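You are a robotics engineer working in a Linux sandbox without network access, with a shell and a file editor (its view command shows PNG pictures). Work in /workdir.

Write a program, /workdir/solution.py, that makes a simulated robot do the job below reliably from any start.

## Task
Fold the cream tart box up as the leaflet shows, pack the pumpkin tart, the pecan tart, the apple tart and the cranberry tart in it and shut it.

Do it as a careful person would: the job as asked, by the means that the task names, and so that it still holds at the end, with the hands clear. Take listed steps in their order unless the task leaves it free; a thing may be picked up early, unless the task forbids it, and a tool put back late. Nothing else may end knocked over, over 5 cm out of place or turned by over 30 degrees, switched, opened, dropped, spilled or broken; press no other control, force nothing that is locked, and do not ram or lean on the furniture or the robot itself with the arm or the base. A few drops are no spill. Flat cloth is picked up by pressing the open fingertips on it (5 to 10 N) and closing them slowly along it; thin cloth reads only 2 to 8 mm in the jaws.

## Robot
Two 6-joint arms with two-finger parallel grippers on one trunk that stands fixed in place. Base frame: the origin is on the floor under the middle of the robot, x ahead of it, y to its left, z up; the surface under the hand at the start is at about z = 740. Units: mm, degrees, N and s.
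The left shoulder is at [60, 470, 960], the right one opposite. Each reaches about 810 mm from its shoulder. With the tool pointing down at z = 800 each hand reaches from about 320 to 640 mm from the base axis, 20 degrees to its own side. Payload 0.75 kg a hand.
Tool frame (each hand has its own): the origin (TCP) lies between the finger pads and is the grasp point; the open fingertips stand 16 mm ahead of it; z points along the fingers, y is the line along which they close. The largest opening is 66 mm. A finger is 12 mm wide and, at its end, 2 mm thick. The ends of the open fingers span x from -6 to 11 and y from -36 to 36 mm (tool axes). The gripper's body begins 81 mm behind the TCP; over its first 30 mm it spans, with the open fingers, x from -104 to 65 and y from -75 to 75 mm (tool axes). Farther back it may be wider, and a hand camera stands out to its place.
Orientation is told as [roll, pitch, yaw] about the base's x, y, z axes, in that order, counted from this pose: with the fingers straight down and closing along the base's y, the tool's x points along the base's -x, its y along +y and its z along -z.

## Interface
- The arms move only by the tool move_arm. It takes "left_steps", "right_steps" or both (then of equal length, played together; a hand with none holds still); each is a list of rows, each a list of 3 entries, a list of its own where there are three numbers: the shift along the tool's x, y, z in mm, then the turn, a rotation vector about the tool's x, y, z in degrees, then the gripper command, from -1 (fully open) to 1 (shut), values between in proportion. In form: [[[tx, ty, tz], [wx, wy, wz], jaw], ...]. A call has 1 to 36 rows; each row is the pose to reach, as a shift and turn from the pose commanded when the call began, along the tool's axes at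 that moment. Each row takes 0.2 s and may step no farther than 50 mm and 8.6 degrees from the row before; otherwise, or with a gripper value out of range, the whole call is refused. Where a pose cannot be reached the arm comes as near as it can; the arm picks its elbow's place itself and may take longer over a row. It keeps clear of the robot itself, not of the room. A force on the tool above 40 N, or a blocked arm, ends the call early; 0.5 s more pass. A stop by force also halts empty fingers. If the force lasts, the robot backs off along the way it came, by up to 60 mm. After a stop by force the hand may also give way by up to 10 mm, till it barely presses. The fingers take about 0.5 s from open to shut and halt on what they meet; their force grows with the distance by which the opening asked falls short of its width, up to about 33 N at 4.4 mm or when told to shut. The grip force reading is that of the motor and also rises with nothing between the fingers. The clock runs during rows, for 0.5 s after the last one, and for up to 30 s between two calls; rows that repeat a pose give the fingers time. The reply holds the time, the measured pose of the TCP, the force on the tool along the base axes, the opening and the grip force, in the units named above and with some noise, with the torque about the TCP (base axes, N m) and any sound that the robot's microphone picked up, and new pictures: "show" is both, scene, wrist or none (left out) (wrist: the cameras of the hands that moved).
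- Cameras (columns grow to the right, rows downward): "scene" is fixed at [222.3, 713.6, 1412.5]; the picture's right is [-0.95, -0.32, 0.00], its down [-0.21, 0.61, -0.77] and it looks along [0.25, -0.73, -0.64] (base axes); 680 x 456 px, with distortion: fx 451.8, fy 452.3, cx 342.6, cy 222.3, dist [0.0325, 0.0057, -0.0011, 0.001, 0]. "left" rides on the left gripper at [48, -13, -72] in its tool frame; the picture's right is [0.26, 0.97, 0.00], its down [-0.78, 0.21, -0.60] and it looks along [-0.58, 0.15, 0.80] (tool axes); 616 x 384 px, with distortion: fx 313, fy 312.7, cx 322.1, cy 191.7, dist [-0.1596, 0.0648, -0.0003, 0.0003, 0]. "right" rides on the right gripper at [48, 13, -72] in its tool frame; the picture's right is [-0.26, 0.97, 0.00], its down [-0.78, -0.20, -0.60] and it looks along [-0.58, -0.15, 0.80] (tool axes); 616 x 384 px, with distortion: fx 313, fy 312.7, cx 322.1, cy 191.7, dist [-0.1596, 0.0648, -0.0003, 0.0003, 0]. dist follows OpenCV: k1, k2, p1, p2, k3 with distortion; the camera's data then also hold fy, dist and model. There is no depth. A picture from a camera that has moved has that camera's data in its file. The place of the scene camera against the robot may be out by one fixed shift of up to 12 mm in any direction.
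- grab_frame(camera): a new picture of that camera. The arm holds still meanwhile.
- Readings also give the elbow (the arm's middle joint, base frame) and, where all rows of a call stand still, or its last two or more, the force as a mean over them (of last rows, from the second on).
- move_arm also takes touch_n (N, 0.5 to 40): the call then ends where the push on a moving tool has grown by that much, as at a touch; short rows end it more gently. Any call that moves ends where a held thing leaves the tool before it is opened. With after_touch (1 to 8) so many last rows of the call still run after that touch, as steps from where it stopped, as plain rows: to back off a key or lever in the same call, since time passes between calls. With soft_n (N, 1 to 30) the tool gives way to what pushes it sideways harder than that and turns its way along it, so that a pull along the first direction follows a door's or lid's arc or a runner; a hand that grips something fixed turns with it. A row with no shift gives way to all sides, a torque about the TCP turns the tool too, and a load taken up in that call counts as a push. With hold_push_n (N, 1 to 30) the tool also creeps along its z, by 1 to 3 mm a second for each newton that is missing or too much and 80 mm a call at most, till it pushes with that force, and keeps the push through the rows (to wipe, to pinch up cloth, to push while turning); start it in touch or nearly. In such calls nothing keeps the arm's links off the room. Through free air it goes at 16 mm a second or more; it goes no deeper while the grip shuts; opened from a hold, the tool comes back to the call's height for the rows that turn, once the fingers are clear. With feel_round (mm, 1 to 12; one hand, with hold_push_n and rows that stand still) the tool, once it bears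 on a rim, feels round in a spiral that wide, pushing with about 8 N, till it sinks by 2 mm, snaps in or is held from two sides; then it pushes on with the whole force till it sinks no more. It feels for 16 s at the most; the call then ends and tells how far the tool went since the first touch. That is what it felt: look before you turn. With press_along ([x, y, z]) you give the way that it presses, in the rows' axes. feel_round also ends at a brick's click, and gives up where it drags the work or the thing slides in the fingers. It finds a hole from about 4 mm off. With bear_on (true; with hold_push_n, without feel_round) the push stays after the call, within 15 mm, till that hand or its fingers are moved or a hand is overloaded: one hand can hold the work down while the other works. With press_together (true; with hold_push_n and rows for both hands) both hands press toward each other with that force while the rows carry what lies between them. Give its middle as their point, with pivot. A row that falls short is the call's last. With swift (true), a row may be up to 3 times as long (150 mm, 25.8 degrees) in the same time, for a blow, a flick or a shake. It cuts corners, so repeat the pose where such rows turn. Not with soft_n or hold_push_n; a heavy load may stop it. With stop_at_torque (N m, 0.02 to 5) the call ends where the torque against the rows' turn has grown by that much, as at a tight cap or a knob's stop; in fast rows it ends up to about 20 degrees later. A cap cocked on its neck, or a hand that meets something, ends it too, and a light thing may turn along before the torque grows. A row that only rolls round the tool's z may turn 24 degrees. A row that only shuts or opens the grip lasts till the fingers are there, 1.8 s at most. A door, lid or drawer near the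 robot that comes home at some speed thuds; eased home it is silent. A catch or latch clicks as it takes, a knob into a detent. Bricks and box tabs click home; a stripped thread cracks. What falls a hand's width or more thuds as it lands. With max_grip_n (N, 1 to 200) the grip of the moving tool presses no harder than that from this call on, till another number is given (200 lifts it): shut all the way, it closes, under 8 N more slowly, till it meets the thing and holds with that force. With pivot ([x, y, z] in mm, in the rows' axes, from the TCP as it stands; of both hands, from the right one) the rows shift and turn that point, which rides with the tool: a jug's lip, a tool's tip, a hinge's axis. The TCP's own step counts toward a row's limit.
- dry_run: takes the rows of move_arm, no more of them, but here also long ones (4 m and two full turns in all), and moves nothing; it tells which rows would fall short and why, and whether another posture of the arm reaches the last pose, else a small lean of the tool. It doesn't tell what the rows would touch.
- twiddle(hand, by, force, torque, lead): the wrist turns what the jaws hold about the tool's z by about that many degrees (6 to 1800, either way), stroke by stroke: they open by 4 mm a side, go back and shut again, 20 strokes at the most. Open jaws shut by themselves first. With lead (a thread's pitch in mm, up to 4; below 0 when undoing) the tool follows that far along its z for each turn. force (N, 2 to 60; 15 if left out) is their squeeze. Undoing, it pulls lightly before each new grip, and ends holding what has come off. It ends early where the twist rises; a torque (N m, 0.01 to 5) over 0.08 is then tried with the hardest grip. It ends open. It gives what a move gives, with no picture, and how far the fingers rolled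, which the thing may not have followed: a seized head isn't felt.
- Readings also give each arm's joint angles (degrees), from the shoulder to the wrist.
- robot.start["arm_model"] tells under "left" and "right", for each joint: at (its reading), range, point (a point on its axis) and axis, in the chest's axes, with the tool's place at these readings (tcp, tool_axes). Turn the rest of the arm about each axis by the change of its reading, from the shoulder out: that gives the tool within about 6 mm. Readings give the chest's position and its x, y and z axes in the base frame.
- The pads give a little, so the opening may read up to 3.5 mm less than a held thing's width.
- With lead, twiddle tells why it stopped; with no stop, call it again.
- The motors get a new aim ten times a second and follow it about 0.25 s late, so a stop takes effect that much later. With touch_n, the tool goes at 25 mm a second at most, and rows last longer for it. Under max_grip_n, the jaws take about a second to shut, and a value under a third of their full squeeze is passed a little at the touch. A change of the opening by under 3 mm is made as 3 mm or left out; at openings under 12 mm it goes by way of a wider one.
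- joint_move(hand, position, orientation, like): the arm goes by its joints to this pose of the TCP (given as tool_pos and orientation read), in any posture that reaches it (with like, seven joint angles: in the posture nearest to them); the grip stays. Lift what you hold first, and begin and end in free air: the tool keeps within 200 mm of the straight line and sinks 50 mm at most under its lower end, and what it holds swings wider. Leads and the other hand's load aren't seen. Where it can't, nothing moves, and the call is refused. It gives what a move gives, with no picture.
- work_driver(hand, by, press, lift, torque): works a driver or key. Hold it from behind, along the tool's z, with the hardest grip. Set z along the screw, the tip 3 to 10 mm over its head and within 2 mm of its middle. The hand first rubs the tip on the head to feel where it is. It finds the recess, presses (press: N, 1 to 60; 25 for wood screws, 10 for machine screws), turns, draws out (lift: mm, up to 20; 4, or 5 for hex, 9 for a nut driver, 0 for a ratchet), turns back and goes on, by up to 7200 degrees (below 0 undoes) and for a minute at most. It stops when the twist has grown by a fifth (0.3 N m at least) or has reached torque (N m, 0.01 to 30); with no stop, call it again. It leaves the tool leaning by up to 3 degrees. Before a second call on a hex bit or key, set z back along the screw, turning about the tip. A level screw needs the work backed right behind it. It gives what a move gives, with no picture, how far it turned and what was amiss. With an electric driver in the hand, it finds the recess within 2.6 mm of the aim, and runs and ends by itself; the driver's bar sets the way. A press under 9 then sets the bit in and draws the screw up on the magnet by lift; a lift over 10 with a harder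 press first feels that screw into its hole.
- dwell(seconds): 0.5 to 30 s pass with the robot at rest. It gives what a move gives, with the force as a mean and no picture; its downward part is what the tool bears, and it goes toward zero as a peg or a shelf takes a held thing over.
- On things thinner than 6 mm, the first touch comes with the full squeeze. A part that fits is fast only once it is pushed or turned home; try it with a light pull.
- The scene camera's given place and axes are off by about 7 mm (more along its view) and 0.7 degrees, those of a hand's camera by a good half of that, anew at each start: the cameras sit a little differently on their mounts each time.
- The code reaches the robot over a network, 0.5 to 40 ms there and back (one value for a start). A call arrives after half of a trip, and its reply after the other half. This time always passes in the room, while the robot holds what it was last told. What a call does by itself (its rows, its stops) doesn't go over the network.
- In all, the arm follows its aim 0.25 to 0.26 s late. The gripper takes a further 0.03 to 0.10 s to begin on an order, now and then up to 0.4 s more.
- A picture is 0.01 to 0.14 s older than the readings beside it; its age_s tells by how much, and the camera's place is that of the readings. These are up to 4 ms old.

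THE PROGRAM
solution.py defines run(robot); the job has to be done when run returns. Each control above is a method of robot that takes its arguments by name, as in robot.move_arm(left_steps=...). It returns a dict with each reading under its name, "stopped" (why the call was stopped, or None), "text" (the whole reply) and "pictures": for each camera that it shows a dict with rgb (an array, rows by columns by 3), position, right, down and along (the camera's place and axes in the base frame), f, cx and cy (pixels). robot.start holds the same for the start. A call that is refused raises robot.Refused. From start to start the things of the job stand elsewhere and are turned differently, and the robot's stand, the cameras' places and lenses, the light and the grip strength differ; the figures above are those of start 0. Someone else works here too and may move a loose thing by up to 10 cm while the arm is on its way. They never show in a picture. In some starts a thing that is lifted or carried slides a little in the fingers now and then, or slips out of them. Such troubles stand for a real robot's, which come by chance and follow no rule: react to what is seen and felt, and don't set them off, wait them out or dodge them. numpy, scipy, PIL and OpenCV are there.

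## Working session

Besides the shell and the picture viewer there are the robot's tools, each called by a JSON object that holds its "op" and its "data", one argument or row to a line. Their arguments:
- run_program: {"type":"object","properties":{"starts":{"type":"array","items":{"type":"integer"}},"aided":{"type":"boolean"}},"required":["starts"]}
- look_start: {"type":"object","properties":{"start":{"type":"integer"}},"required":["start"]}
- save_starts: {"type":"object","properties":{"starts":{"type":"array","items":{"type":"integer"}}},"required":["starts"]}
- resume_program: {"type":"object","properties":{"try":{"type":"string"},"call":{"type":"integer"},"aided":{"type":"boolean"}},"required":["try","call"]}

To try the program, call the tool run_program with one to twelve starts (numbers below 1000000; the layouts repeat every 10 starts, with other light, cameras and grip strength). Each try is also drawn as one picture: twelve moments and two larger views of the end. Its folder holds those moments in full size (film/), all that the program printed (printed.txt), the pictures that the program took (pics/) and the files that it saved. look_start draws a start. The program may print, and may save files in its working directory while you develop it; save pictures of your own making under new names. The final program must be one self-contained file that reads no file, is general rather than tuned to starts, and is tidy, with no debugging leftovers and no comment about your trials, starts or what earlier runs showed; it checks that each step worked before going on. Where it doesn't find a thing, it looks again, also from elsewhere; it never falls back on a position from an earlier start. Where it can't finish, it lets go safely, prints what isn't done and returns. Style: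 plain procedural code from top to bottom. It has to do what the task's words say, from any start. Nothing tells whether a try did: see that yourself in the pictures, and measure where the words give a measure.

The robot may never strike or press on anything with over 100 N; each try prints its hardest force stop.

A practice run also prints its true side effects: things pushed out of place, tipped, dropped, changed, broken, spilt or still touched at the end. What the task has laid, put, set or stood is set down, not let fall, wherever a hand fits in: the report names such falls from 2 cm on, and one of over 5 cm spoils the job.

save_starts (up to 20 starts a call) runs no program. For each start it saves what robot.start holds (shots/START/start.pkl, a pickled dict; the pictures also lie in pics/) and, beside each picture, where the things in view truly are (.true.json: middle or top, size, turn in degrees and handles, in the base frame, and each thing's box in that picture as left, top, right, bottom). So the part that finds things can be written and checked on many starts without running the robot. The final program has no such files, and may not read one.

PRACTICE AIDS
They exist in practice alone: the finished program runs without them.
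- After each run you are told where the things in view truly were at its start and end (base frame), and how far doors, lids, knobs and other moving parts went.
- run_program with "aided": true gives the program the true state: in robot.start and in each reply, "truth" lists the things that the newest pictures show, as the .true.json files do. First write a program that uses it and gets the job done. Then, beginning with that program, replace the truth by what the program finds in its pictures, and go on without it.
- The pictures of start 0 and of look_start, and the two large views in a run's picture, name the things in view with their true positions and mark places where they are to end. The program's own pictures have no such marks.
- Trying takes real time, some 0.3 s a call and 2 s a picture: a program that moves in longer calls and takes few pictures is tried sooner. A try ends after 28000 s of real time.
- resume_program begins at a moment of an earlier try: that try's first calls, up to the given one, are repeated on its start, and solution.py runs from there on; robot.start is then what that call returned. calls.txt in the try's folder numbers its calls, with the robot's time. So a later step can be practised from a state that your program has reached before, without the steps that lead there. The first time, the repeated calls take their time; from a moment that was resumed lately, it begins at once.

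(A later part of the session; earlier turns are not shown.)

```bash
cd /workdir; ls; wc -l src/*.py; cat build.sh; cat src/a_arm.py
```

```text
__pycache__
build.sh
cal.pkl
dev.py
fit0.pkl
fit0.py
fit1.pkl
fit1.py
fit2.py
fit3.py
fit4.py
geo.py
kin.py
lib0.py
lib1.py
lib2.py
lib3.py
lib4.py
m.py
main.py
mont.py
o.sh
off.py
pics
q.py
runs
shots
solution.py
src
start0
t1.py
t2.py
t3.py
t4.py
t5.py
t6.py
tail_survey.py
top.py
v
vis0.py
  391 src/a_arm.py
   74 src/b_box.py
  257 src/c_see.py
  381 src/d_find.py
  241 src/e_plan.py
  267 src/f_steps.py
 1611 total
#!/bin/bash
# build.sh [dev tail file]
cd /workdir; cat src/[a-z]_*.py > main.py; cp main.py solution.py
if [ -n "$1" ]; then cat $1 >> solution.py; fi
"""Fold the tart box, pack the four tarts in it and shut it.

The arms are first calibrated on the flat blank. After that a model of the box (its place and
its hinge angles) is fitted to the hand cameras' pictures around every step. The steps are laid
out in the box's own frame and given to whichever hand reaches them; the other one holds the box.
Units: mm, degrees, N.
"""
import itertools
import re
from types import SimpleNamespace

import cv2
import numpy as np
from scipy.optimize import least_squares
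from scipy.spatial.transform import Rotation

TABLE = 740.0
X, Y, Z = np.eye(3)
NO_FORCE = np.zeros(3)
HANDS = ('left', 'right')
OTHER = {'left': 'right', 'right': 'left'}
MIRROR = {'left': -1, 'right': 1}

job = SimpleNamespace()     # the robot, its last reply and what is known of the things
arm = {}                    # each arm's calibration and what it was last told


class Trouble(Exception):
    """A step did not go as planned."""


# ---------------------------------------------------------------- geometry

def unit(v):
    return np.asarray(v, float) / np.linalg.norm(v, axis=-1, keepdims=True)


def turn(axis, degrees):
    """Rotation matrix, or a stack of them, about a unit axis."""
    x, y, z = axis
    K = np.array([[0, -z, y], [z, 0, -x], [-y, x, 0]])
    a = np.radians(np.asarray(degrees, float))[..., None, None]
    return np.eye(3) + np.sin(a) * K + (1 - np.cos(a)) * (K @ K)


def spin(vector):
    return Rotation.from_rotvec(vector, degrees=True).as_matrix()


def spin_of(R):
    return Rotation.from_matrix(R).as_rotvec(degrees=True)


def tool_axes(z, y):
    """Axes of a tool that points along z and closes as nearly along y as it can."""
    z = unit(z)
    y = unit(y - z * np.dot(y, z))
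    return np.column_stack([np.cross(y, z), y, z])


def block(R, t, low, high):
    """A solid block as axes, middle and half sizes."""
    low, high = np.array(low, float), np.array(high, float)
    return R, t + R @ ((low + high) / 2), (high - low) / 2


def distance(points, blocks):
    """Distance of each point from the nearest block, negative inside."""
    nearest = np.full(points.shape[:-1], 1e3)
    for R, middle, half in blocks:
        d = np.abs((points - middle) @ R) - half
        outside = np.sqrt((np.maximum(d, 0) ** 2).sum(-1))
        nearest = np.minimum(nearest, outside + np.minimum(d.max(-1), 0))
    return nearest


# ---------------------------------------------------------------- the arms

DOWN = np.diag([-1.0, 1.0, -1.0])
SHOULDER = {'left': np.array([60, 470, 960.0]), 'right': np.array([60, -470, 960.0])}
UPPER_ARM, FOREARM, HAND = np.array([60, 0, 300.0]), 300.0, 199.8
JOINT_LOW = np.array([-175, -104, 2, -175, -105, -175.0])
JOINT_HIGH = np.array([175, 70, 178, 175, 126, 175.0])
PLATFORM = block(np.eye(3), np.zeros(3), (-300, -900, 795), (190, 900, 832))
OPEN = 66.0


def chain(hand, q):
    """Joint axes, elbow, wrist and tool axes at these joint angles."""
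    q, s = np.moveaxis(np.asarray(q, float), -1, 0), MIRROR[hand]
    A = turn(Z, s * q[0]) @ turn(Y, q[1])
    B = A @ turn(Y, q[2])
    C = B @ turn(Z, s * q[3])
    R = C @ turn(Y, q[4]) @ turn(Z, s * q[5])
    elbow = SHOULDER[hand] + A @ UPPER_ARM
    axes = (s * Z, A[..., 1], A[..., 1], s * B[..., 2], C[..., 1], s * R[..., 2])
    return axes, elbow, elbow + B[..., 2] * FOREARM, R


def forward(hand, q):
    _, _, wrist, R = chain(hand, q)
    return wrist + R[..., 2] * HAND, R


def tool_pose(hand, q):
    p, R = forward(hand, q)
    return p + arm[hand].shift, R


def inverse(hand, p, R):
    """Joint angles for tool poses in both wrist postures (first axis), and the room left to the limits."""
    s, upper = MIRROR[hand], np.linalg.norm(UPPER_ARM)
    bend = np.degrees(np.arctan2(UPPER_ARM[0], UPPER_ARM[2]))
    w = p - arm[hand].shift - R[..., 2] * HAND - SHOULDER[hand]
    reach = np.linalg.norm(w, axis=-1)
    e = np.arccos(np.clip((reach ** 2 - upper ** 2 - FOREARM ** 2) / (2 * upper * FOREARM), -1, 1))
    q1 = s * np.degrees(np.arctan2(w[..., 1], w[..., 0]))
    q2 = np.degrees(np.arctan2(np.hypot(w[..., 0], w[..., 1]), w[..., 2])
                    - np.arctan2(FOREARM * np.sin(e), upper + FOREARM * np.cos(e))) - bend
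    q3 = np.degrees(e) + bend
    M = turn(Y, -q2 - q3) @ turn(Z, -s * q1) @ R
    q4 = s * np.degrees(np.arctan2(M[..., 1, 2], M[..., 0, 2]))
    q5 = np.degrees(np.arccos(np.clip(M[..., 2, 2], -1, 1)))
    q6 = s * np.degrees(np.arctan2(M[..., 2, 1], -M[..., 2, 0]))
    q = np.array([np.stack([q1, q2, q3, q4, q5, q6], -1),
                  np.stack([q1, q2, q3, q4 % 360 - 180, -q5, q6 % 360 - 180], -1)])
    read = q - arm[hand].offset
    limits = np.minimum(read - JOINT_LOW, JOINT_HIGH - read).min(-1)
    return q, np.minimum(np.minimum(603 - reach, 1.5 * (q5 - 12)), 3 * (limits - 1))


def nearest_joints(hand, p, R, near):
    q, room = inverse(hand, p, R)
    k = np.abs(q - near).sum(-1).argmin()
    return q[k], room[k]


def read_joints(hand):
    """The motors' angles; the tool's reading has more digits than theirs, so it is used to refine them."""
    rough = np.delete(np.asarray(job.reply[hand + '_joint angles'], float), 2)
    R = Rotation.from_euler('xyz', job.reply[hand + '_orientation'], degrees=True).as_matrix() @ DOWN
    fine, _ = nearest_joints(hand, job.reply[hand + '_tool_pos'] + arm[hand].shift, R, rough)
    return fine if np.abs(fine - rough).max() < 1 else rough


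def joints(hand):
    return read_joints(hand) + arm[hand].offset


def measured(hand):
    return tool_pose(hand, joints(hand))


def joint_torque(hand, q, loads):
    """Torques (N m) from forces given as (point, force, number of joints that bear it)."""
    axes, elbow, wrist, _ = chain(hand, q)
    pivots = (SHOULDER[hand], SHOULDER[hand], elbow, wrist, wrist, wrist)
    return sum(np.einsum('ij,ij->i', axes, np.cross(point - np.array(pivots), force)) * (np.arange(6) < n)
               for point, force, n in loads) / 1000


def weight_torque(hand, q):
    _, elbow, wrist, R = chain(hand, q)
    return joint_torque(hand, q, [(0.35 * SHOULDER[hand] + 0.65 * elbow, -7.85 * Z, 2),
                                  ((elbow + wrist) / 2, -7.36 * Z, 3), (wrist + R @ [-8, 0, 80], -7.85 * Z, 6)])


def push_torque(hand, q, force):
    p, R = forward(hand, q)
    return joint_torque(hand, q, [(p + 16 * R[:, 2], force, 6)])


COMPLIANCE = np.array([0.65, 0.125, 0.14, 0.4, 0.3, 0.5])
SAG, SAG_AT_REST = np.array([0, 0.137, 0.11, 1.0, 0.4, 0]), np.array([0, 0.18, 0, 0, 0, 0])
DRAG, DRAG_BY_LOAD = np.array([0.12, 0.17, 0, 0.15, 0.25, 0.2]), np.array([0, 0.092, 0.13, 0, 0, 0])


def motor_pose(hand, q, slide, force=NO_FORCE):
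    """The pose to ask for so that the soft joints come to q, sliding this way and pushing so hard."""
    weight, push = weight_torque(hand, q), push_torque(hand, q, force)
    friction = DRAG + DRAG_BY_LOAD * np.abs(weight - push)
    lead = COMPLIANCE * push - SAG * weight - SAG_AT_REST + friction * slide
    return forward(hand, q - arm[hand].offset + lead)


def take_up(hand):
    """Go on from where the arm really is."""
    a = arm[hand]
    a.q, a.slide, a.force = joints(hand), np.zeros(6), NO_FORCE
    a.p, a.R = measured(hand)
    a.sent = motor_pose(hand, a.q, a.slide)


def keep(reply):
    job.reply = reply
    job.clicks += sum(line.count('click') for line in reply['text'].lower().split('\n') if 'heard' in line)
    return reply


def wait(seconds):
    keep(job.robot.dwell(seconds=seconds))


def opening(hand):
    return job.reply[hand + '_opening']


def move(hand, way, step=25.0, degrees=6.0, rest=0, newtons=4.0, **options):
    """Move through waypoints (place, axes, opening, force); what is left out or None stays as it is."""
    a, rows = arm[hand], []
    last = (a.p, a.R, a.width, a.force)
    for point in way:
        point = [old if new is None else np.asarray(new, float) for new, old in zip((*point, None, None, None), last)]
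        twist = spin_of(last[1].T @ point[1])
        count = max(1, int(np.ceil(max(np.linalg.norm(point[0] - last[0]) / step, np.linalg.norm(twist) / degrees,
                                       np.linalg.norm(point[3] - last[3]) / newtons) - 1e-6)))
        for t in np.arange(1, count + 1) / count:
            p, _, width, force = (old + t * (new - old) for new, old in zip(point, last))
            rows.append((p, last[1] @ spin(twist * t), float(width), force))
        last = point
    rows += rows[-1:] * rest
    while rows:
        states, q, slide = [], a.q, a.slide
        wound = q + COMPLIANCE * push_torque(hand, q, a.force)
        for p, R, width, force in rows[:36]:
            before, (q, room) = q, nearest_joints(hand, p, R, q)
            if (room < -3 and abs(q[4]) > 12) or np.abs(q - before).max() > 60:
                raise Trouble(f'the {hand} arm does not reach')
            push = push_torque(hand, q, force)
            slide = np.clip(slide + (q + COMPLIANCE * push - wound) / 0.12, -1, 1)
            slide = np.where((np.abs(push) > 1.5) & (force[2] < -10), np.sign(push), slide)
            wound = q + COMPLIANCE * push
            states.append(dict(p=p, R=R, width=width, force=force, q=q, slide=slide,
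                               sent=motor_pose(hand, q, slide, force)))
        p0, R0 = a.sent
        steps = [[((s['sent'][0] - p0) @ R0).tolist(), spin_of(R0.T @ s['sent'][1]).tolist(),
                  float(np.clip(1 - 2 * s['width'] / OPEN, -1, 1))] for s in states]
        if 'hold_push_n' in options:
            options['press_along'] = (-Z @ R0).tolist()
        reply = keep(job.robot.move_arm(**{hand + '_steps': steps}, **options))
        vars(a).update(states[-1])
        done = len(states)
        if reply['stopped'] or 'out of reach' in reply['text']:
            take_up(hand)
            if 'held thing left' not in (reply['stopped'] or ''):
                raise Trouble(f'the {hand} arm was stopped: {reply["stopped"]}')
            job.slips += 1
            done = int(re.search(r'row (\d+)', reply['stopped']).group(1))
        rows = rows[done:]


def grip(hand, width, rest=0, **options):
    move(hand, [(None, None, width)], rest=rest, **options)


def shift(hand, by, **options):
    move(hand, [(arm[hand].p + by,)], **options)


def swing(hand, q):
    """Go to these joint angles by one joint move."""
    a = arm[hand]
    slide = np.sign(q - joints(hand))
    p, R = motor_pose(hand, q, slide)
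    reply = keep(job.robot.joint_move(
        hand=hand, position=p.tolist(), like=np.insert(q - a.offset, 2, 0).tolist(),
        orientation=Rotation.from_matrix(R @ DOWN).as_euler('xyz', degrees=True).tolist()))
    if reply['stopped'] or np.abs(joints(hand) - q).max() > 6:
        take_up(hand)
        raise Trouble(f'the {hand} arm did not get there: {reply["stopped"]}')
    a.sent, a.q, a.slide, a.force = (p, R), q, slide, NO_FORCE
    a.p, a.R = tool_pose(hand, q)


# ---------------------------------------------------------------- the hand's shape and free air

HAND_BLOCKS = (((-20, -76, -97), (20, 76, -71)), ((-32, -36, -200), (32, 36, -95)),
               ((-112, -22, -135), (-20, 22, -88)), ((20, -35, -100), (65, 35, -68)))
HAND_BALLS = np.array([(0, y, -84, 24) for y in (-58, -29, 0, 29, 58)] + [(0, 0, z, 43) for z in (-118, -158, -198)]
                      + [(-48, 0, -112, 32), (-88, 0, -112, 32), (44, -14, -84, 27), (44, 14, -84, 27)], float)
FINGER_BALLS = np.array([(2, 2, 9, 8), (2, 5, -6, 12), (1, 8, -26, 17), (0, 10, -52, 19)], float)


def crust(low, high):
    grid = [np.linspace(a, b, int(np.ceil((b - a) / 22)) + 1) for a, b in zip(low, high)]
    points = np.stack(np.meshgrid(*grid), -1).reshape(-1, 3)
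    return points[((points == low) | (points == high)).sum(1) >= 2]


HAND_POINTS = np.vstack([crust(*b) for b in HAND_BLOCKS])


def finger_points(width, side=0):
    """Points on the edges of one finger (side 1 or -1) or of both (0)."""
    if not side:
        return np.vstack([finger_points(width, 1), finger_points(width, -1)])
    depth = np.array([0, 1, 2, 3, 4, 5.5, 7, 8.5, 10, 12, 14, 16, 18, 20, 23, 25, 28, 31, 34, 37, 40, 45, 50, 60, 72, 85])
    taper = np.minimum(depth, 45)
    return np.vstack([np.column_stack([x, side * (width / 2 + y), 16 - depth])
                      for x in (-3 - 0.31 * taper, 8 + 0.22 * taper) for y in (0 * taper, 2 + 0.38 * taper)])


def fingertip(width, side):
    return np.array([2.5, side * width / 2, 16])


def hand_balls(p, R, width):
    """Middles and radii of balls that fill the hand."""
    finger = FINGER_BALLS + [0, width / 2, 0, 0]
    balls = np.vstack([HAND_BALLS, finger, finger * [1, -1, 1, 1]])
    return p[..., None, :] + balls[:, :3] @ np.swapaxes(R, -1, -2), balls[:, 3]


def arm_balls(hand, q, width):
    _, elbow, wrist, R = chain(hand, q)
    middles, radii = hand_balls(wrist + R[..., 2] * HAND, R, width)
    forearm = np.stack([wrist + t * (elbow - wrist) for t in (0.2, 0.4, 0.6, 0.8, 1)], -2)
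    return np.concatenate([middles, forearm], -2) + arm[hand].shift, np.r_[radii, [42] * 5]


def ball_gap(balls, others):
    """Least gap between each set of balls and one other set."""
    (a, ra), (b, rb) = balls, others
    squared = (a ** 2).sum(-1)[..., None] + (b ** 2).sum(-1) - 2 * a @ b.T
    return (np.sqrt(np.maximum(squared, 0)) - ra[:, None] - rb).min((-1, -2))


def air(hand, q, other=True):
    """Gap between the arm at these joint angles and everything else."""
    middles, radii = balls = arm_balls(hand, q, arm[hand].width)
    gap = (np.minimum(distance(middles, job.room + box_blocks()), middles[..., 2] - TABLE) - radii).min(-1)
    if other:
        gap = np.minimum(gap, ball_gap(balls, arm_balls(OTHER[hand], joints(OTHER[hand]), arm[OTHER[hand]].width)))
    return gap


def between(q0, q1, count=21):
    return np.linspace(q0, q1, count, axis=-2)


def route(hand, goal):
    """Joint angles to go through so that the arm gets to the goal through free air, or None."""
    start = joints(hand)
    need = min(30, air(hand, start) - 2, air(hand, goal) - 2)
    if air(hand, goal) < 5:
        return None
    if air(hand, between(start, goal)).min() >= need:
        return [goal]
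    random = np.random.default_rng(0)
    for spread in (0.5, 1, 2):
        noise = random.normal(size=(150, 6)) * [15, 12, 15, 30, 25, 30] * spread - [0, 8, 0, 0, 0, 0]
        for first, second in ((0.5, 0.5), (0, 1)):
            stops = [np.clip(start + t * (goal - start) + noise, JOINT_LOW + 8, JOINT_HIGH - 8) for t in (first, second)]
            legs = [between(a, b, 13) for a, b in zip([start] + stops, stops + [goal])]
            fine = air(hand, np.concatenate(legs, -2)).min(-1) >= need
            fine &= np.all([(np.abs(q[:, 4]) > 15) & (q[:, 2] > 25) for q in stops], 0)
            if fine.any():
                k = np.where(fine, np.abs(noise).sum(1), np.inf).argmin()
                return [q[k] for q in stops[:1 + (first != second)]] + [goal]
    return None


def parked(hand):
    s = -MIRROR[hand]
    return inverse(hand, np.array([330, s * 340, 1020.0]), tool_axes([0.3, -0.2 * s, -1], [0.5 * s, 1, 0]))[0][0]


def travel(hand, goal):
    """Go to these joint angles through free air; the other arm gives way unless it holds the box."""
    other = OTHER[hand]
    stops = route(hand, goal)
    if job.holder != other and (stops is None or len(stops) > 2):
        for q in route(other, parked(other)) or []:
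            fly(other, q)
        stops = route(hand, goal)
    if stops is None:
        raise Trouble(f'no free way for the {hand} arm')
    for q in stops:
        fly(hand, q)


def fly(hand, q):
    """A joint move, in two parts where the tool would swing wide or low."""
    path = between(joints(hand), q)
    p = forward(hand, path)[0]
    if np.linalg.norm(p - np.linspace(p[0], p[-1], len(p)), axis=1).max() > 150 or p[:, 2].min() < p[[0, -1], 2].min() - 35:
        middle = path[7:14]
        fly(hand, middle[np.abs(middle[:, 4]).clip(0, 30).argmax()])
        fly(hand, q)
    else:
        swing(hand, q)
```

```bash
cd /workdir; cat src/b_box.py src/c_see.py
```

```text
# ---------------------------------------------------------------- the box

SIDES = ('left side', 'right side')
FRONT = ('front wall', 'wall top', 'inner wall')
LID = ('back wall', 'lid', 'lid flap')
WINGS = ('left lid wing', 'right lid wing')
FRONT_EARS = ('left front ear', 'right front ear')
BACK_EARS = ('left back ear', 'right back ear')
CARD = 1.5                  # half the card's thickness


def cut_blank():
    """The panels of the flat blank: x runs across it, y toward the lid, from the middle of the floor."""
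    panels = {}

    def add(name, parent, hinge, outward, outline):
        outline = np.array([(x, y, 0.0) for x, y in outline])
        if np.cross(outline, np.roll(outline, -1, 0))[:, 2].sum() < 0:
            outline = outline[::-1]
        panels[name] = SimpleNamespace(parent=parent, hinge=np.array([*hinge, 0.0]), outline=outline,
                                       outward=np.array([*outward, 0.0]), axis=np.cross([*outward, 0.0], Z))

    def both(half):
        return half + [(-x, y) for x, y in half[::-1]]

    add('floor', None, (0, 0), (0, 1), both([(81.5, -81.5), (81.5, 81.5)]))
    add('front wall', 'floor', (0, -81.5), (0, -1), both([(82.7, -81.5), (82.7, -132.5)]))
    add('wall top', 'front wall', (0, -132.5), (0, -1), both([(78.5, -132.5), (78.5, -138.7)]))
    add('inner wall', 'wall top', (0, -138.7), (0, -1), both([(78.5, -138.7), (75.6, -187.2)]))
    add('back wall', 'floor', (0, 81.5), (0, 1), both([(81.4, 81.5), (81.4, 134)]))
    add('lid', 'back wall', (0, 134), (0, 1), both([(77.7, 134), (77.7, 286)]))
    add('lid flap', 'lid', (0, 286), (0, 1), both([(72.5, 286), (60.5, 328.9)]))
    side = ((81.5, -78), (132.2, -78), (132.2, 78), (81.5, 78))
    ear = ((84.5, 78), (130.3, 78), (130.3, 117.1), (120.3, 137.2), (84.5, 137.2))
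    wing = ((77.7, 139.5), (85.8, 141.6), (94.9, 147.6), (106.3, 161.2), (119.8, 186.2), (119.9, 262.7), (77.7, 279.4))
    for s, name in ((-1, 'left'), (1, 'right')):
        add(f'{name} side', 'floor', (s * 81.5, 0), (s, 0), [(s * x, y) for x, y in side])
        for t, end in ((-1, 'front'), (1, 'back')):
            add(f'{name} {end} ear', f'{name} side', (s * 107, t * 78), (0, t), [(s * x, t * y) for x, y in ear])
        add(f'{name} lid wing', 'lid', (s * 77.7, 215), (s, 0), [(s * x, y) for x, y in wing])
    return panels


PANELS = cut_blank()


def folded(angles):
    """For each panel, the turn and shift that take it from the flat blank to its place in the box's frame."""
    places = {'floor': (np.eye(3), CARD * Z)}
    for name, panel in list(PANELS.items())[1:]:
        R, t = places[panel.parent]
        Q = turn(panel.axis, angles[name])
        places[name] = (R @ Q, t + R @ (panel.hinge - Q @ panel.hinge))
    return places


def panel_blocks(angles, without=()):
    return [block(R, t, PANELS[name].outline.min(0) - CARD * Z, PANELS[name].outline.max(0) + CARD * Z)
            for name, (R, t) in folded(angles).items() if name not in without]


def frame(pose):
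    """Axes and origin of a frame that stands on the table at (x, y, yaw)."""
    pose = np.asarray(pose, float)
    return turn(Z, pose[..., 2]), pose * [1, 1, 0] + TABLE * Z


def box_blocks():
    if job.pose is None:
        return []
    Q, t = frame(job.pose)
    return [(Q @ R, t + Q @ middle, half) for R, middle, half in panel_blocks(job.angles)]


# ---------------------------------------------------------------- pictures

FINGER_OUTLINES = {
    'left': ([(0, 110), (222, 92), (224, 135), (96, 384), (0, 384)], [(414, 180), (434, 148), (616, 262), (616, 384), (450, 384)]),
    'right': ([(0, 272), (222, 147), (243, 176), (200, 384), (0, 384)], [(420, 95), (616, 113), (616, 384), (545, 384), (420, 135)])}


def make_view(camera, picture):
    """A picture with what is needed to compare it with the model. The jaws are open in all of them."""
    U, _, V = np.linalg.svd(np.column_stack([picture['right'], picture['down'], picture['along']]))
    view = SimpleNamespace(camera=camera, lens=picture, rgb=picture['rgb'].astype(np.float32), slip=np.zeros(6),
                           place=np.array(picture['position'], float), axes=U @ V)
    view.tone = cv2.GaussianBlur(view.rgb[..., 1], (0, 0), 0.7)
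    fingers = np.zeros(view.tone.shape, np.uint8)
    for outline in FINGER_OUTLINES.get(camera, ()):
        cv2.fillPoly(fingers, [np.array(outline)], 1)
    view.free = cv2.dilate(fingers, np.ones((17, 17))) == 0
    balls = [arm_balls(hand, joints(hand), opening(hand)) for hand in HANDS if hand != camera]
    view.balls = [np.concatenate(part) for part in zip(*balls)]
    if camera in HANDS:
        view.read = read_joints(camera)
        p, R = forward(camera, view.read)
        view.place, view.axes = (view.place - p) @ R, R.T @ view.axes
    return view


def photo(camera):
    return make_view(camera, job.robot.grab_frame(camera=camera)['pictures'][camera])


# One vector holds all that is fitted: the box's place, its hinges, and for each arm the joints'
# zero errors, the shoulder's shift and the camera's shift and turn on its mount.
HINGES = list(PANELS)[1:]
POSE, ANGLES = slice(0, 3), slice(3, 3 + len(HINGES))
FIXES = {hand: slice(ANGLES.stop + 15 * k, ANGLES.stop + 15 * (k + 1)) for k, hand in enumerate(HANDS)}


def state():
    pose = np.zeros(3) if job.pose is None else job.pose
    return np.r_[pose, [job.angles[name] for name in HINGES],
                 np.concatenate([np.r_[arm[hand].offset, arm[hand].shift, arm[hand].mount] for hand in HANDS])]


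def adopt(x):
    job.pose, job.angles = x[POSE].copy(), dict(zip(HINGES, x[ANGLES]))


def camera_pose(view, x):
    place, axes, fix = view.place, view.axes, view.slip
    if view.camera in HANDS:
        offset, base, mount = np.split(x[FIXES[view.camera]], [6, 9])
        p, R = forward(view.camera, view.read + offset)
        place, axes, fix = p + base + R @ place, R @ axes, fix + mount
    return place + axes @ fix[:3], axes @ spin(fix[3:])


def project(view, camera, points):
    """Pixels of these points; those behind or far beside the camera fall outside the picture."""
    local, lens = (points - camera[0]) @ camera[1], view.lens
    x, y = np.moveaxis(local[..., :2] / np.maximum(local[..., 2:], 1e-3), -1, 0)
    k1, k2, p1, p2, _ = lens['dist']
    r2 = np.minimum(x * x + y * y, 3)
    radial = 1 + k1 * r2 + k2 * r2 * r2
    return np.stack([lens['f'] * (x * radial + 2 * p1 * x * y + p2 * r2) + lens['cx'],
                     lens['fy'] * (y * radial + 2 * p2 * x * y + p1 * r2) + lens['cy']], -1)


def pick_pixels(image, pixels):
    """The image's values at these pixels, zero outside it."""
    flat = np.clip(pixels, -9, 9999).astype(np.float32).reshape(-1, 2)
    padded = np.concatenate([flat, np.zeros((1024 - len(flat) % 1024, 2), np.float32)]).reshape(-1, 1024, 2)
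    values = cv2.remap(image.astype(np.float32, copy=False), padded, None, cv2.INTER_LINEAR)
    return values.reshape(-1, *image.shape[2:])[:len(flat)].reshape(pixels.shape[:-1] + image.shape[2:])


def in_sight(view, camera, points, blocks=()):
    """Whether the points are in the picture and not behind fingers, an arm or one of the blocks."""
    pixels, rays = project(view, camera, points), points - camera[0]
    height, width = view.free.shape
    seen = (pick_pixels(view.free, pixels) > 0.99) & (np.abs(pixels - [width / 2, height / 2]) < [width / 2 - 4, height / 2 - 4]).all(-1)
    middles, radii = view.balls[0] - camera[0], view.balls[1]
    length2, along = (rays ** 2).sum(-1, keepdims=True), rays @ middles.T
    t = np.clip(along / length2, 0, 1)
    seen &= ((middles ** 2).sum(-1) - 2 * t * along + t * t * length2 > (radii + 6) ** 2).all(-1)
    for R, middle, half in [PLATFORM, *blocks]:
        start, rate = (camera[0] - middle) @ R, rays @ R + 1e-9
        near, far = (-half * np.sign(rate) - start) / rate, (half * np.sign(rate) - start) / rate
        seen &= np.maximum(near.max(-1), 0) > np.minimum(far.min(-1), 1)
    return seen


# ---------------------------------------------------------------- fitting the box's edges

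def lay_edges():
    """Points along the cut edges and the creases of the flat blank."""
    rows = []

    def along(k, a, b, crease):
        length = np.linalg.norm(b - a)
        count = int((length - 4) / 4)
        for t in (np.arange(count) + 0.5) / max(count, 1):
            rows.append((k, crease, *(a + (b - a) * (2 + t * (length - 4)) / length), *((b - a) / length)))

    for k, (name, panel) in enumerate(PANELS.items()):
        children = [p for p in PANELS.values() if p.parent == name]
        for a, b in zip(panel.outline, np.roll(panel.outline, -1, 0)):
            def on_hinge(p):
                return abs((a - p.hinge) @ p.outward) < 0.1 and abs((b - p.hinge) @ p.outward) < 0.1
            if not any(on_hinge(child) for child in children):
                along(k, a, b, on_hinge(panel))
    for x in (-45.5, 45.5):
        slot = np.array([(x - 18.5, -76.3, 0), (x - 18.5, -71.9, 0), (x + 18.5, -71.9, 0), (x + 18.5, -76.3, 0)])
        for a, b in zip(slot, np.roll(slot, -1, 0)):
            along(0, a, b, False)
    rows = np.array(rows)
    rows = rows[(rows[:, 3] > -186) | (np.abs(np.abs(rows[:, 2]) - 44) > 20)]
    return SimpleNamespace(panel=rows[:, 0].astype(int), crease=rows[:, 1] > 0, point=rows[:, 2:5], along=rows[:, 5:])


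def lineage(name):
    return [name] + lineage(PANELS[name].parent) if name != 'floor' else []


EDGES = lay_edges()
PARENTS = np.array([list(PANELS).index(panel.parent or 'floor') for panel in PANELS.values()])
CARRIES = np.array([[hinge in lineage(name) for hinge in HINGES] for name in PANELS])


def outline_in(view, x, without=()):
    """The edges that this view should show, each with its pixel and the way from the card across it."""
    camera, (Q, origin) = camera_pose(view, x), frame(x[POSE])
    R, t = (np.array(part) for part in zip(*folded(dict(zip(HINGES, x[ANGLES]))).values()))
    R, t, k = Q @ R, origin + t @ Q.T, EDGES.panel
    points, along = t[k] + np.einsum('nij,nj->ni', R[k], EDGES.point), np.einsum('nij,nj->ni', R[k], EDGES.along)
    normal, sight = R[k, :, 2], unit(camera[0] - points)
    out, facing = np.cross(along, normal), (normal * sight).sum(1)
    across = unit(np.cross(along, sight)) * np.sign(facing)[:, None]
    fine = np.abs(facing) > 0.15
    fine &= ~EDGES.crease | (facing * (R[PARENTS[k], :, 2] * sight).sum(1) < -0.03)
    fine &= ~CARRIES[k][:, [HINGES.index(name) for name in without]].any(1)
    points = points + CARD * np.where(EDGES.crease[:, None], across, normal * np.sign(facing)[:, None])
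    fine &= in_sight(view, camera, points, job.packed)
    k, points, across, out, sight = k[fine], points[fine], across[fine], out[fine], sight[fine]
    hidden, backed = np.zeros((2, len(k)), bool)
    for j, panel in enumerate(PANELS.values()):
        eye, rays = (camera[0] - t[j]) @ R[j], (points + 2 * across - camera[0]) @ R[j]
        reach = -eye[2] / (rays[:, 2] + 1e-9)
        hit = eye + rays * reach[:, None]
        inward = unit(np.cross(Z, np.roll(panel.outline, -1, 0) - panel.outline))
        depth = (hit @ inward.T - (panel.outline * inward).sum(1)).min(1)
        gap = (1 - reach) * np.linalg.norm(rays, axis=1)
        hidden |= (depth > -1.5) & (gap > 1) & (reach > 0) & (k != j)
        backed |= (depth > 0) & (gap <= 1) & (k != j)
    pixels = project(view, camera, points)
    crisp = ~backed | (~EDGES.crease[fine] & ((out * sight).sum(1) > 0.3))
    edges = dict(panel=k, points=points, pixels=pixels, crisp=crisp, way=unit(project(view, camera, points + 0.1 * across) - pixels))
    tangent = unit(project(view, camera, points + 0.1 * along[fine]) - pixels)
    edges['way'] = unit(edges['way'] - tangent * (edges['way'] * tangent).sum(1, keepdims=True))
    return SimpleNamespace(camera=camera, R=R, t=t, **{name: value[~hidden] for name, value in edges.items()})


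def seek_edges(view, edges, radius):
    """How far across each edge the picture steps from light to dark, and how clearly (0 to 1)."""
    s = np.arange(-radius - 1, radius + 1.01, 0.25)
    pixels = edges.pixels[:, None] + edges.way[:, None] * s[:, None]
    side = edges.way[:, None, ::-1] * [1.5, -1.5]
    tone = sum(pick_pixels(view.tone, pixels + k * side) for k in (-1, 0, 1))
    step = (tone[:, :-8] - tone[:, 8:]) / (tone.max(1, keepdims=True) + 30)
    step = np.where(edges.crisp[:, None], step, 2 * np.abs(step)) * (pick_pixels(view.free, pixels)[:, 4:-4] > 0.99)
    peak = np.zeros_like(step)
    peak[:, 1:-1] = step[:, 1:-1] * (step[:, 1:-1] >= step[:, :-2]) * (step[:, 1:-1] > step[:, 2:])
    best = (np.minimum(peak, 0.2 + 0.3 * peak) * (1 - 0.5 * (s[4:-4] / radius) ** 2)).argmax(1)
    return s[4:-4][best], np.clip((peak[np.arange(len(best)), best] - 0.05) / 0.12, 0, 1)


def pixel_rates(view, x, edges):
    """How the edges' pixels move with each entry of the state and with the view's own slip."""
    P, (place, axes) = edges.points, edges.camera

    def about(axis, point):
        return np.radians(np.cross(axis, P - point))

    moves = np.zeros((len(P), 3, len(x) + 6))
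    moves[:, :, :2] = np.eye(3)[:, :2]
    moves[:, :, 2] = about(Z, frame(x[POSE])[1])
    for j, name in enumerate(HINGES):
        R, t, panel = edges.R[j + 1], edges.t[j + 1], PANELS[name]
        moves[:, :, ANGLES.start + j] = about(R @ panel.axis, t + R @ panel.hinge) * CARRIES[edges.panel, j, None]
    moves[:, :, -6:-3] = -axes
    moves[:, :, -3:] = np.stack([-about(axis, place) for axis in axes.T], -1)
    if view.camera in HANDS:
        first, shoulder = FIXES[view.camera].start, SHOULDER[view.camera]
        joint_axes, elbow, wrist, _ = chain(view.camera, view.read + x[first:first + 6])
        for j, (axis, point) in enumerate(zip(joint_axes, (shoulder, shoulder, elbow, wrist, wrist, wrist))):
            moves[:, :, first + j] = -about(axis, point + x[first + 6:first + 9])
        moves[:, :, first + 6:first + 9] = -np.eye(3)
        moves[:, :, first + 9:first + 15] = moves[:, :, -6:]
    return np.stack([project(view, edges.camera, P + 0.1 * e) - edges.pixels for e in np.eye(3)], -1) * 10 @ moves


SLIP = np.array([0.5, 0.5, 0.5, 0.12, 0.12, 0.12])


def refine(views, x, prior, spread, radii, without=(), slip=SLIP):
    """Pull the model's edges onto those of the pictures; gives the state and how unsure each entry is."""
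    n, x = len(x), x.copy()
    weight = 1 / np.maximum(np.r_[spread, np.tile(slip, len(views))], 1e-4) ** 2
    for radius in radii:
        found = []
        for i, view in enumerate(views):
            edges = outline_in(view, x, without)
            offset, clear = seek_edges(view, edges, radius)
            rates = np.einsum('ni,nij->nj', edges.way, pixel_rates(view, x, edges))
            found.append((np.r_[:n, n + 6 * i:n + 6 * i + 6], rates, offset, clear * np.where(edges.crisp, 1, 0.5)))
        away, change = np.r_[x - prior, np.concatenate([view.slip for view in views])], np.zeros(len(weight))
        for scale in (radius, radius / 2, radius / 4, radius / 4):
            H, g = np.diag(weight), -weight * away
            for columns, rates, offset, clear in found:
                w = clear / (1 + ((offset - rates @ change[columns]) / scale) ** 2) ** 2 / 2
                H[np.ix_(columns, columns)] += (rates.T * w) @ rates
                g[columns] += (rates.T * w) @ offset
            change = np.linalg.solve(H, g)
        x += change[:n]
        for view, step in zip(views, change[n:].reshape(-1, 6)):
            view.slip = view.slip + step
    return x, np.sqrt(np.diag(np.linalg.inv(H))[:n])


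def agreement(view, x, without=(), radius=2):
    """For each panel: how many edge points the picture bears out, and how many it should show."""
    edges = outline_in(view, x, without)
    weight = np.where(edges.crisp, 1, 0.4)
    clear = seek_edges(view, edges, radius)[1]
    return np.array([np.bincount(edges.panel, w, len(PANELS)) for w in (clear * weight, weight)])


def merit(views, x, without=(), radius=2):
    return sum(agreement(view, x, without, radius).sum(1) @ [1, -0.4] for view in views)


def slide_outline(view, x, columns, spans, steps, without=()):
    """Try a grid of changes of three entries of the state; gives the few that suit the picture best."""
    edges = outline_in(view, x, without)
    rates = pixel_rates(view, x, edges)[edges.crisp][::2][:, :, columns]
    pixels, way = edges.pixels[edges.crisp][::2], edges.way[edges.crisp][::2]
    tone = cv2.GaussianBlur(np.log(view.tone + 10), (0, 0), 2)
    slope = np.dstack(np.gradient(tone)[::-1]) * view.free[..., None]
    slope /= np.maximum(np.linalg.norm(slope, axis=2, keepdims=True), 0.06)
    grid = np.array(list(itertools.product(*[np.arange(-a, a + 1e-6, b) for a, b in zip(spans, steps)])))
    slopes = pick_pixels(slope, pixels + np.einsum('nij,gj->gni', rates, grid))
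    score, best = (np.maximum(-(slopes * way).sum(-1), 0) ** 3).sum(1), []
    for _ in range(3):
        best.append(grid[score.argmax()])
        score[(np.abs(grid - best[-1]) <= 2.5 * np.array(steps)).all(1)] = -1
    return best
```

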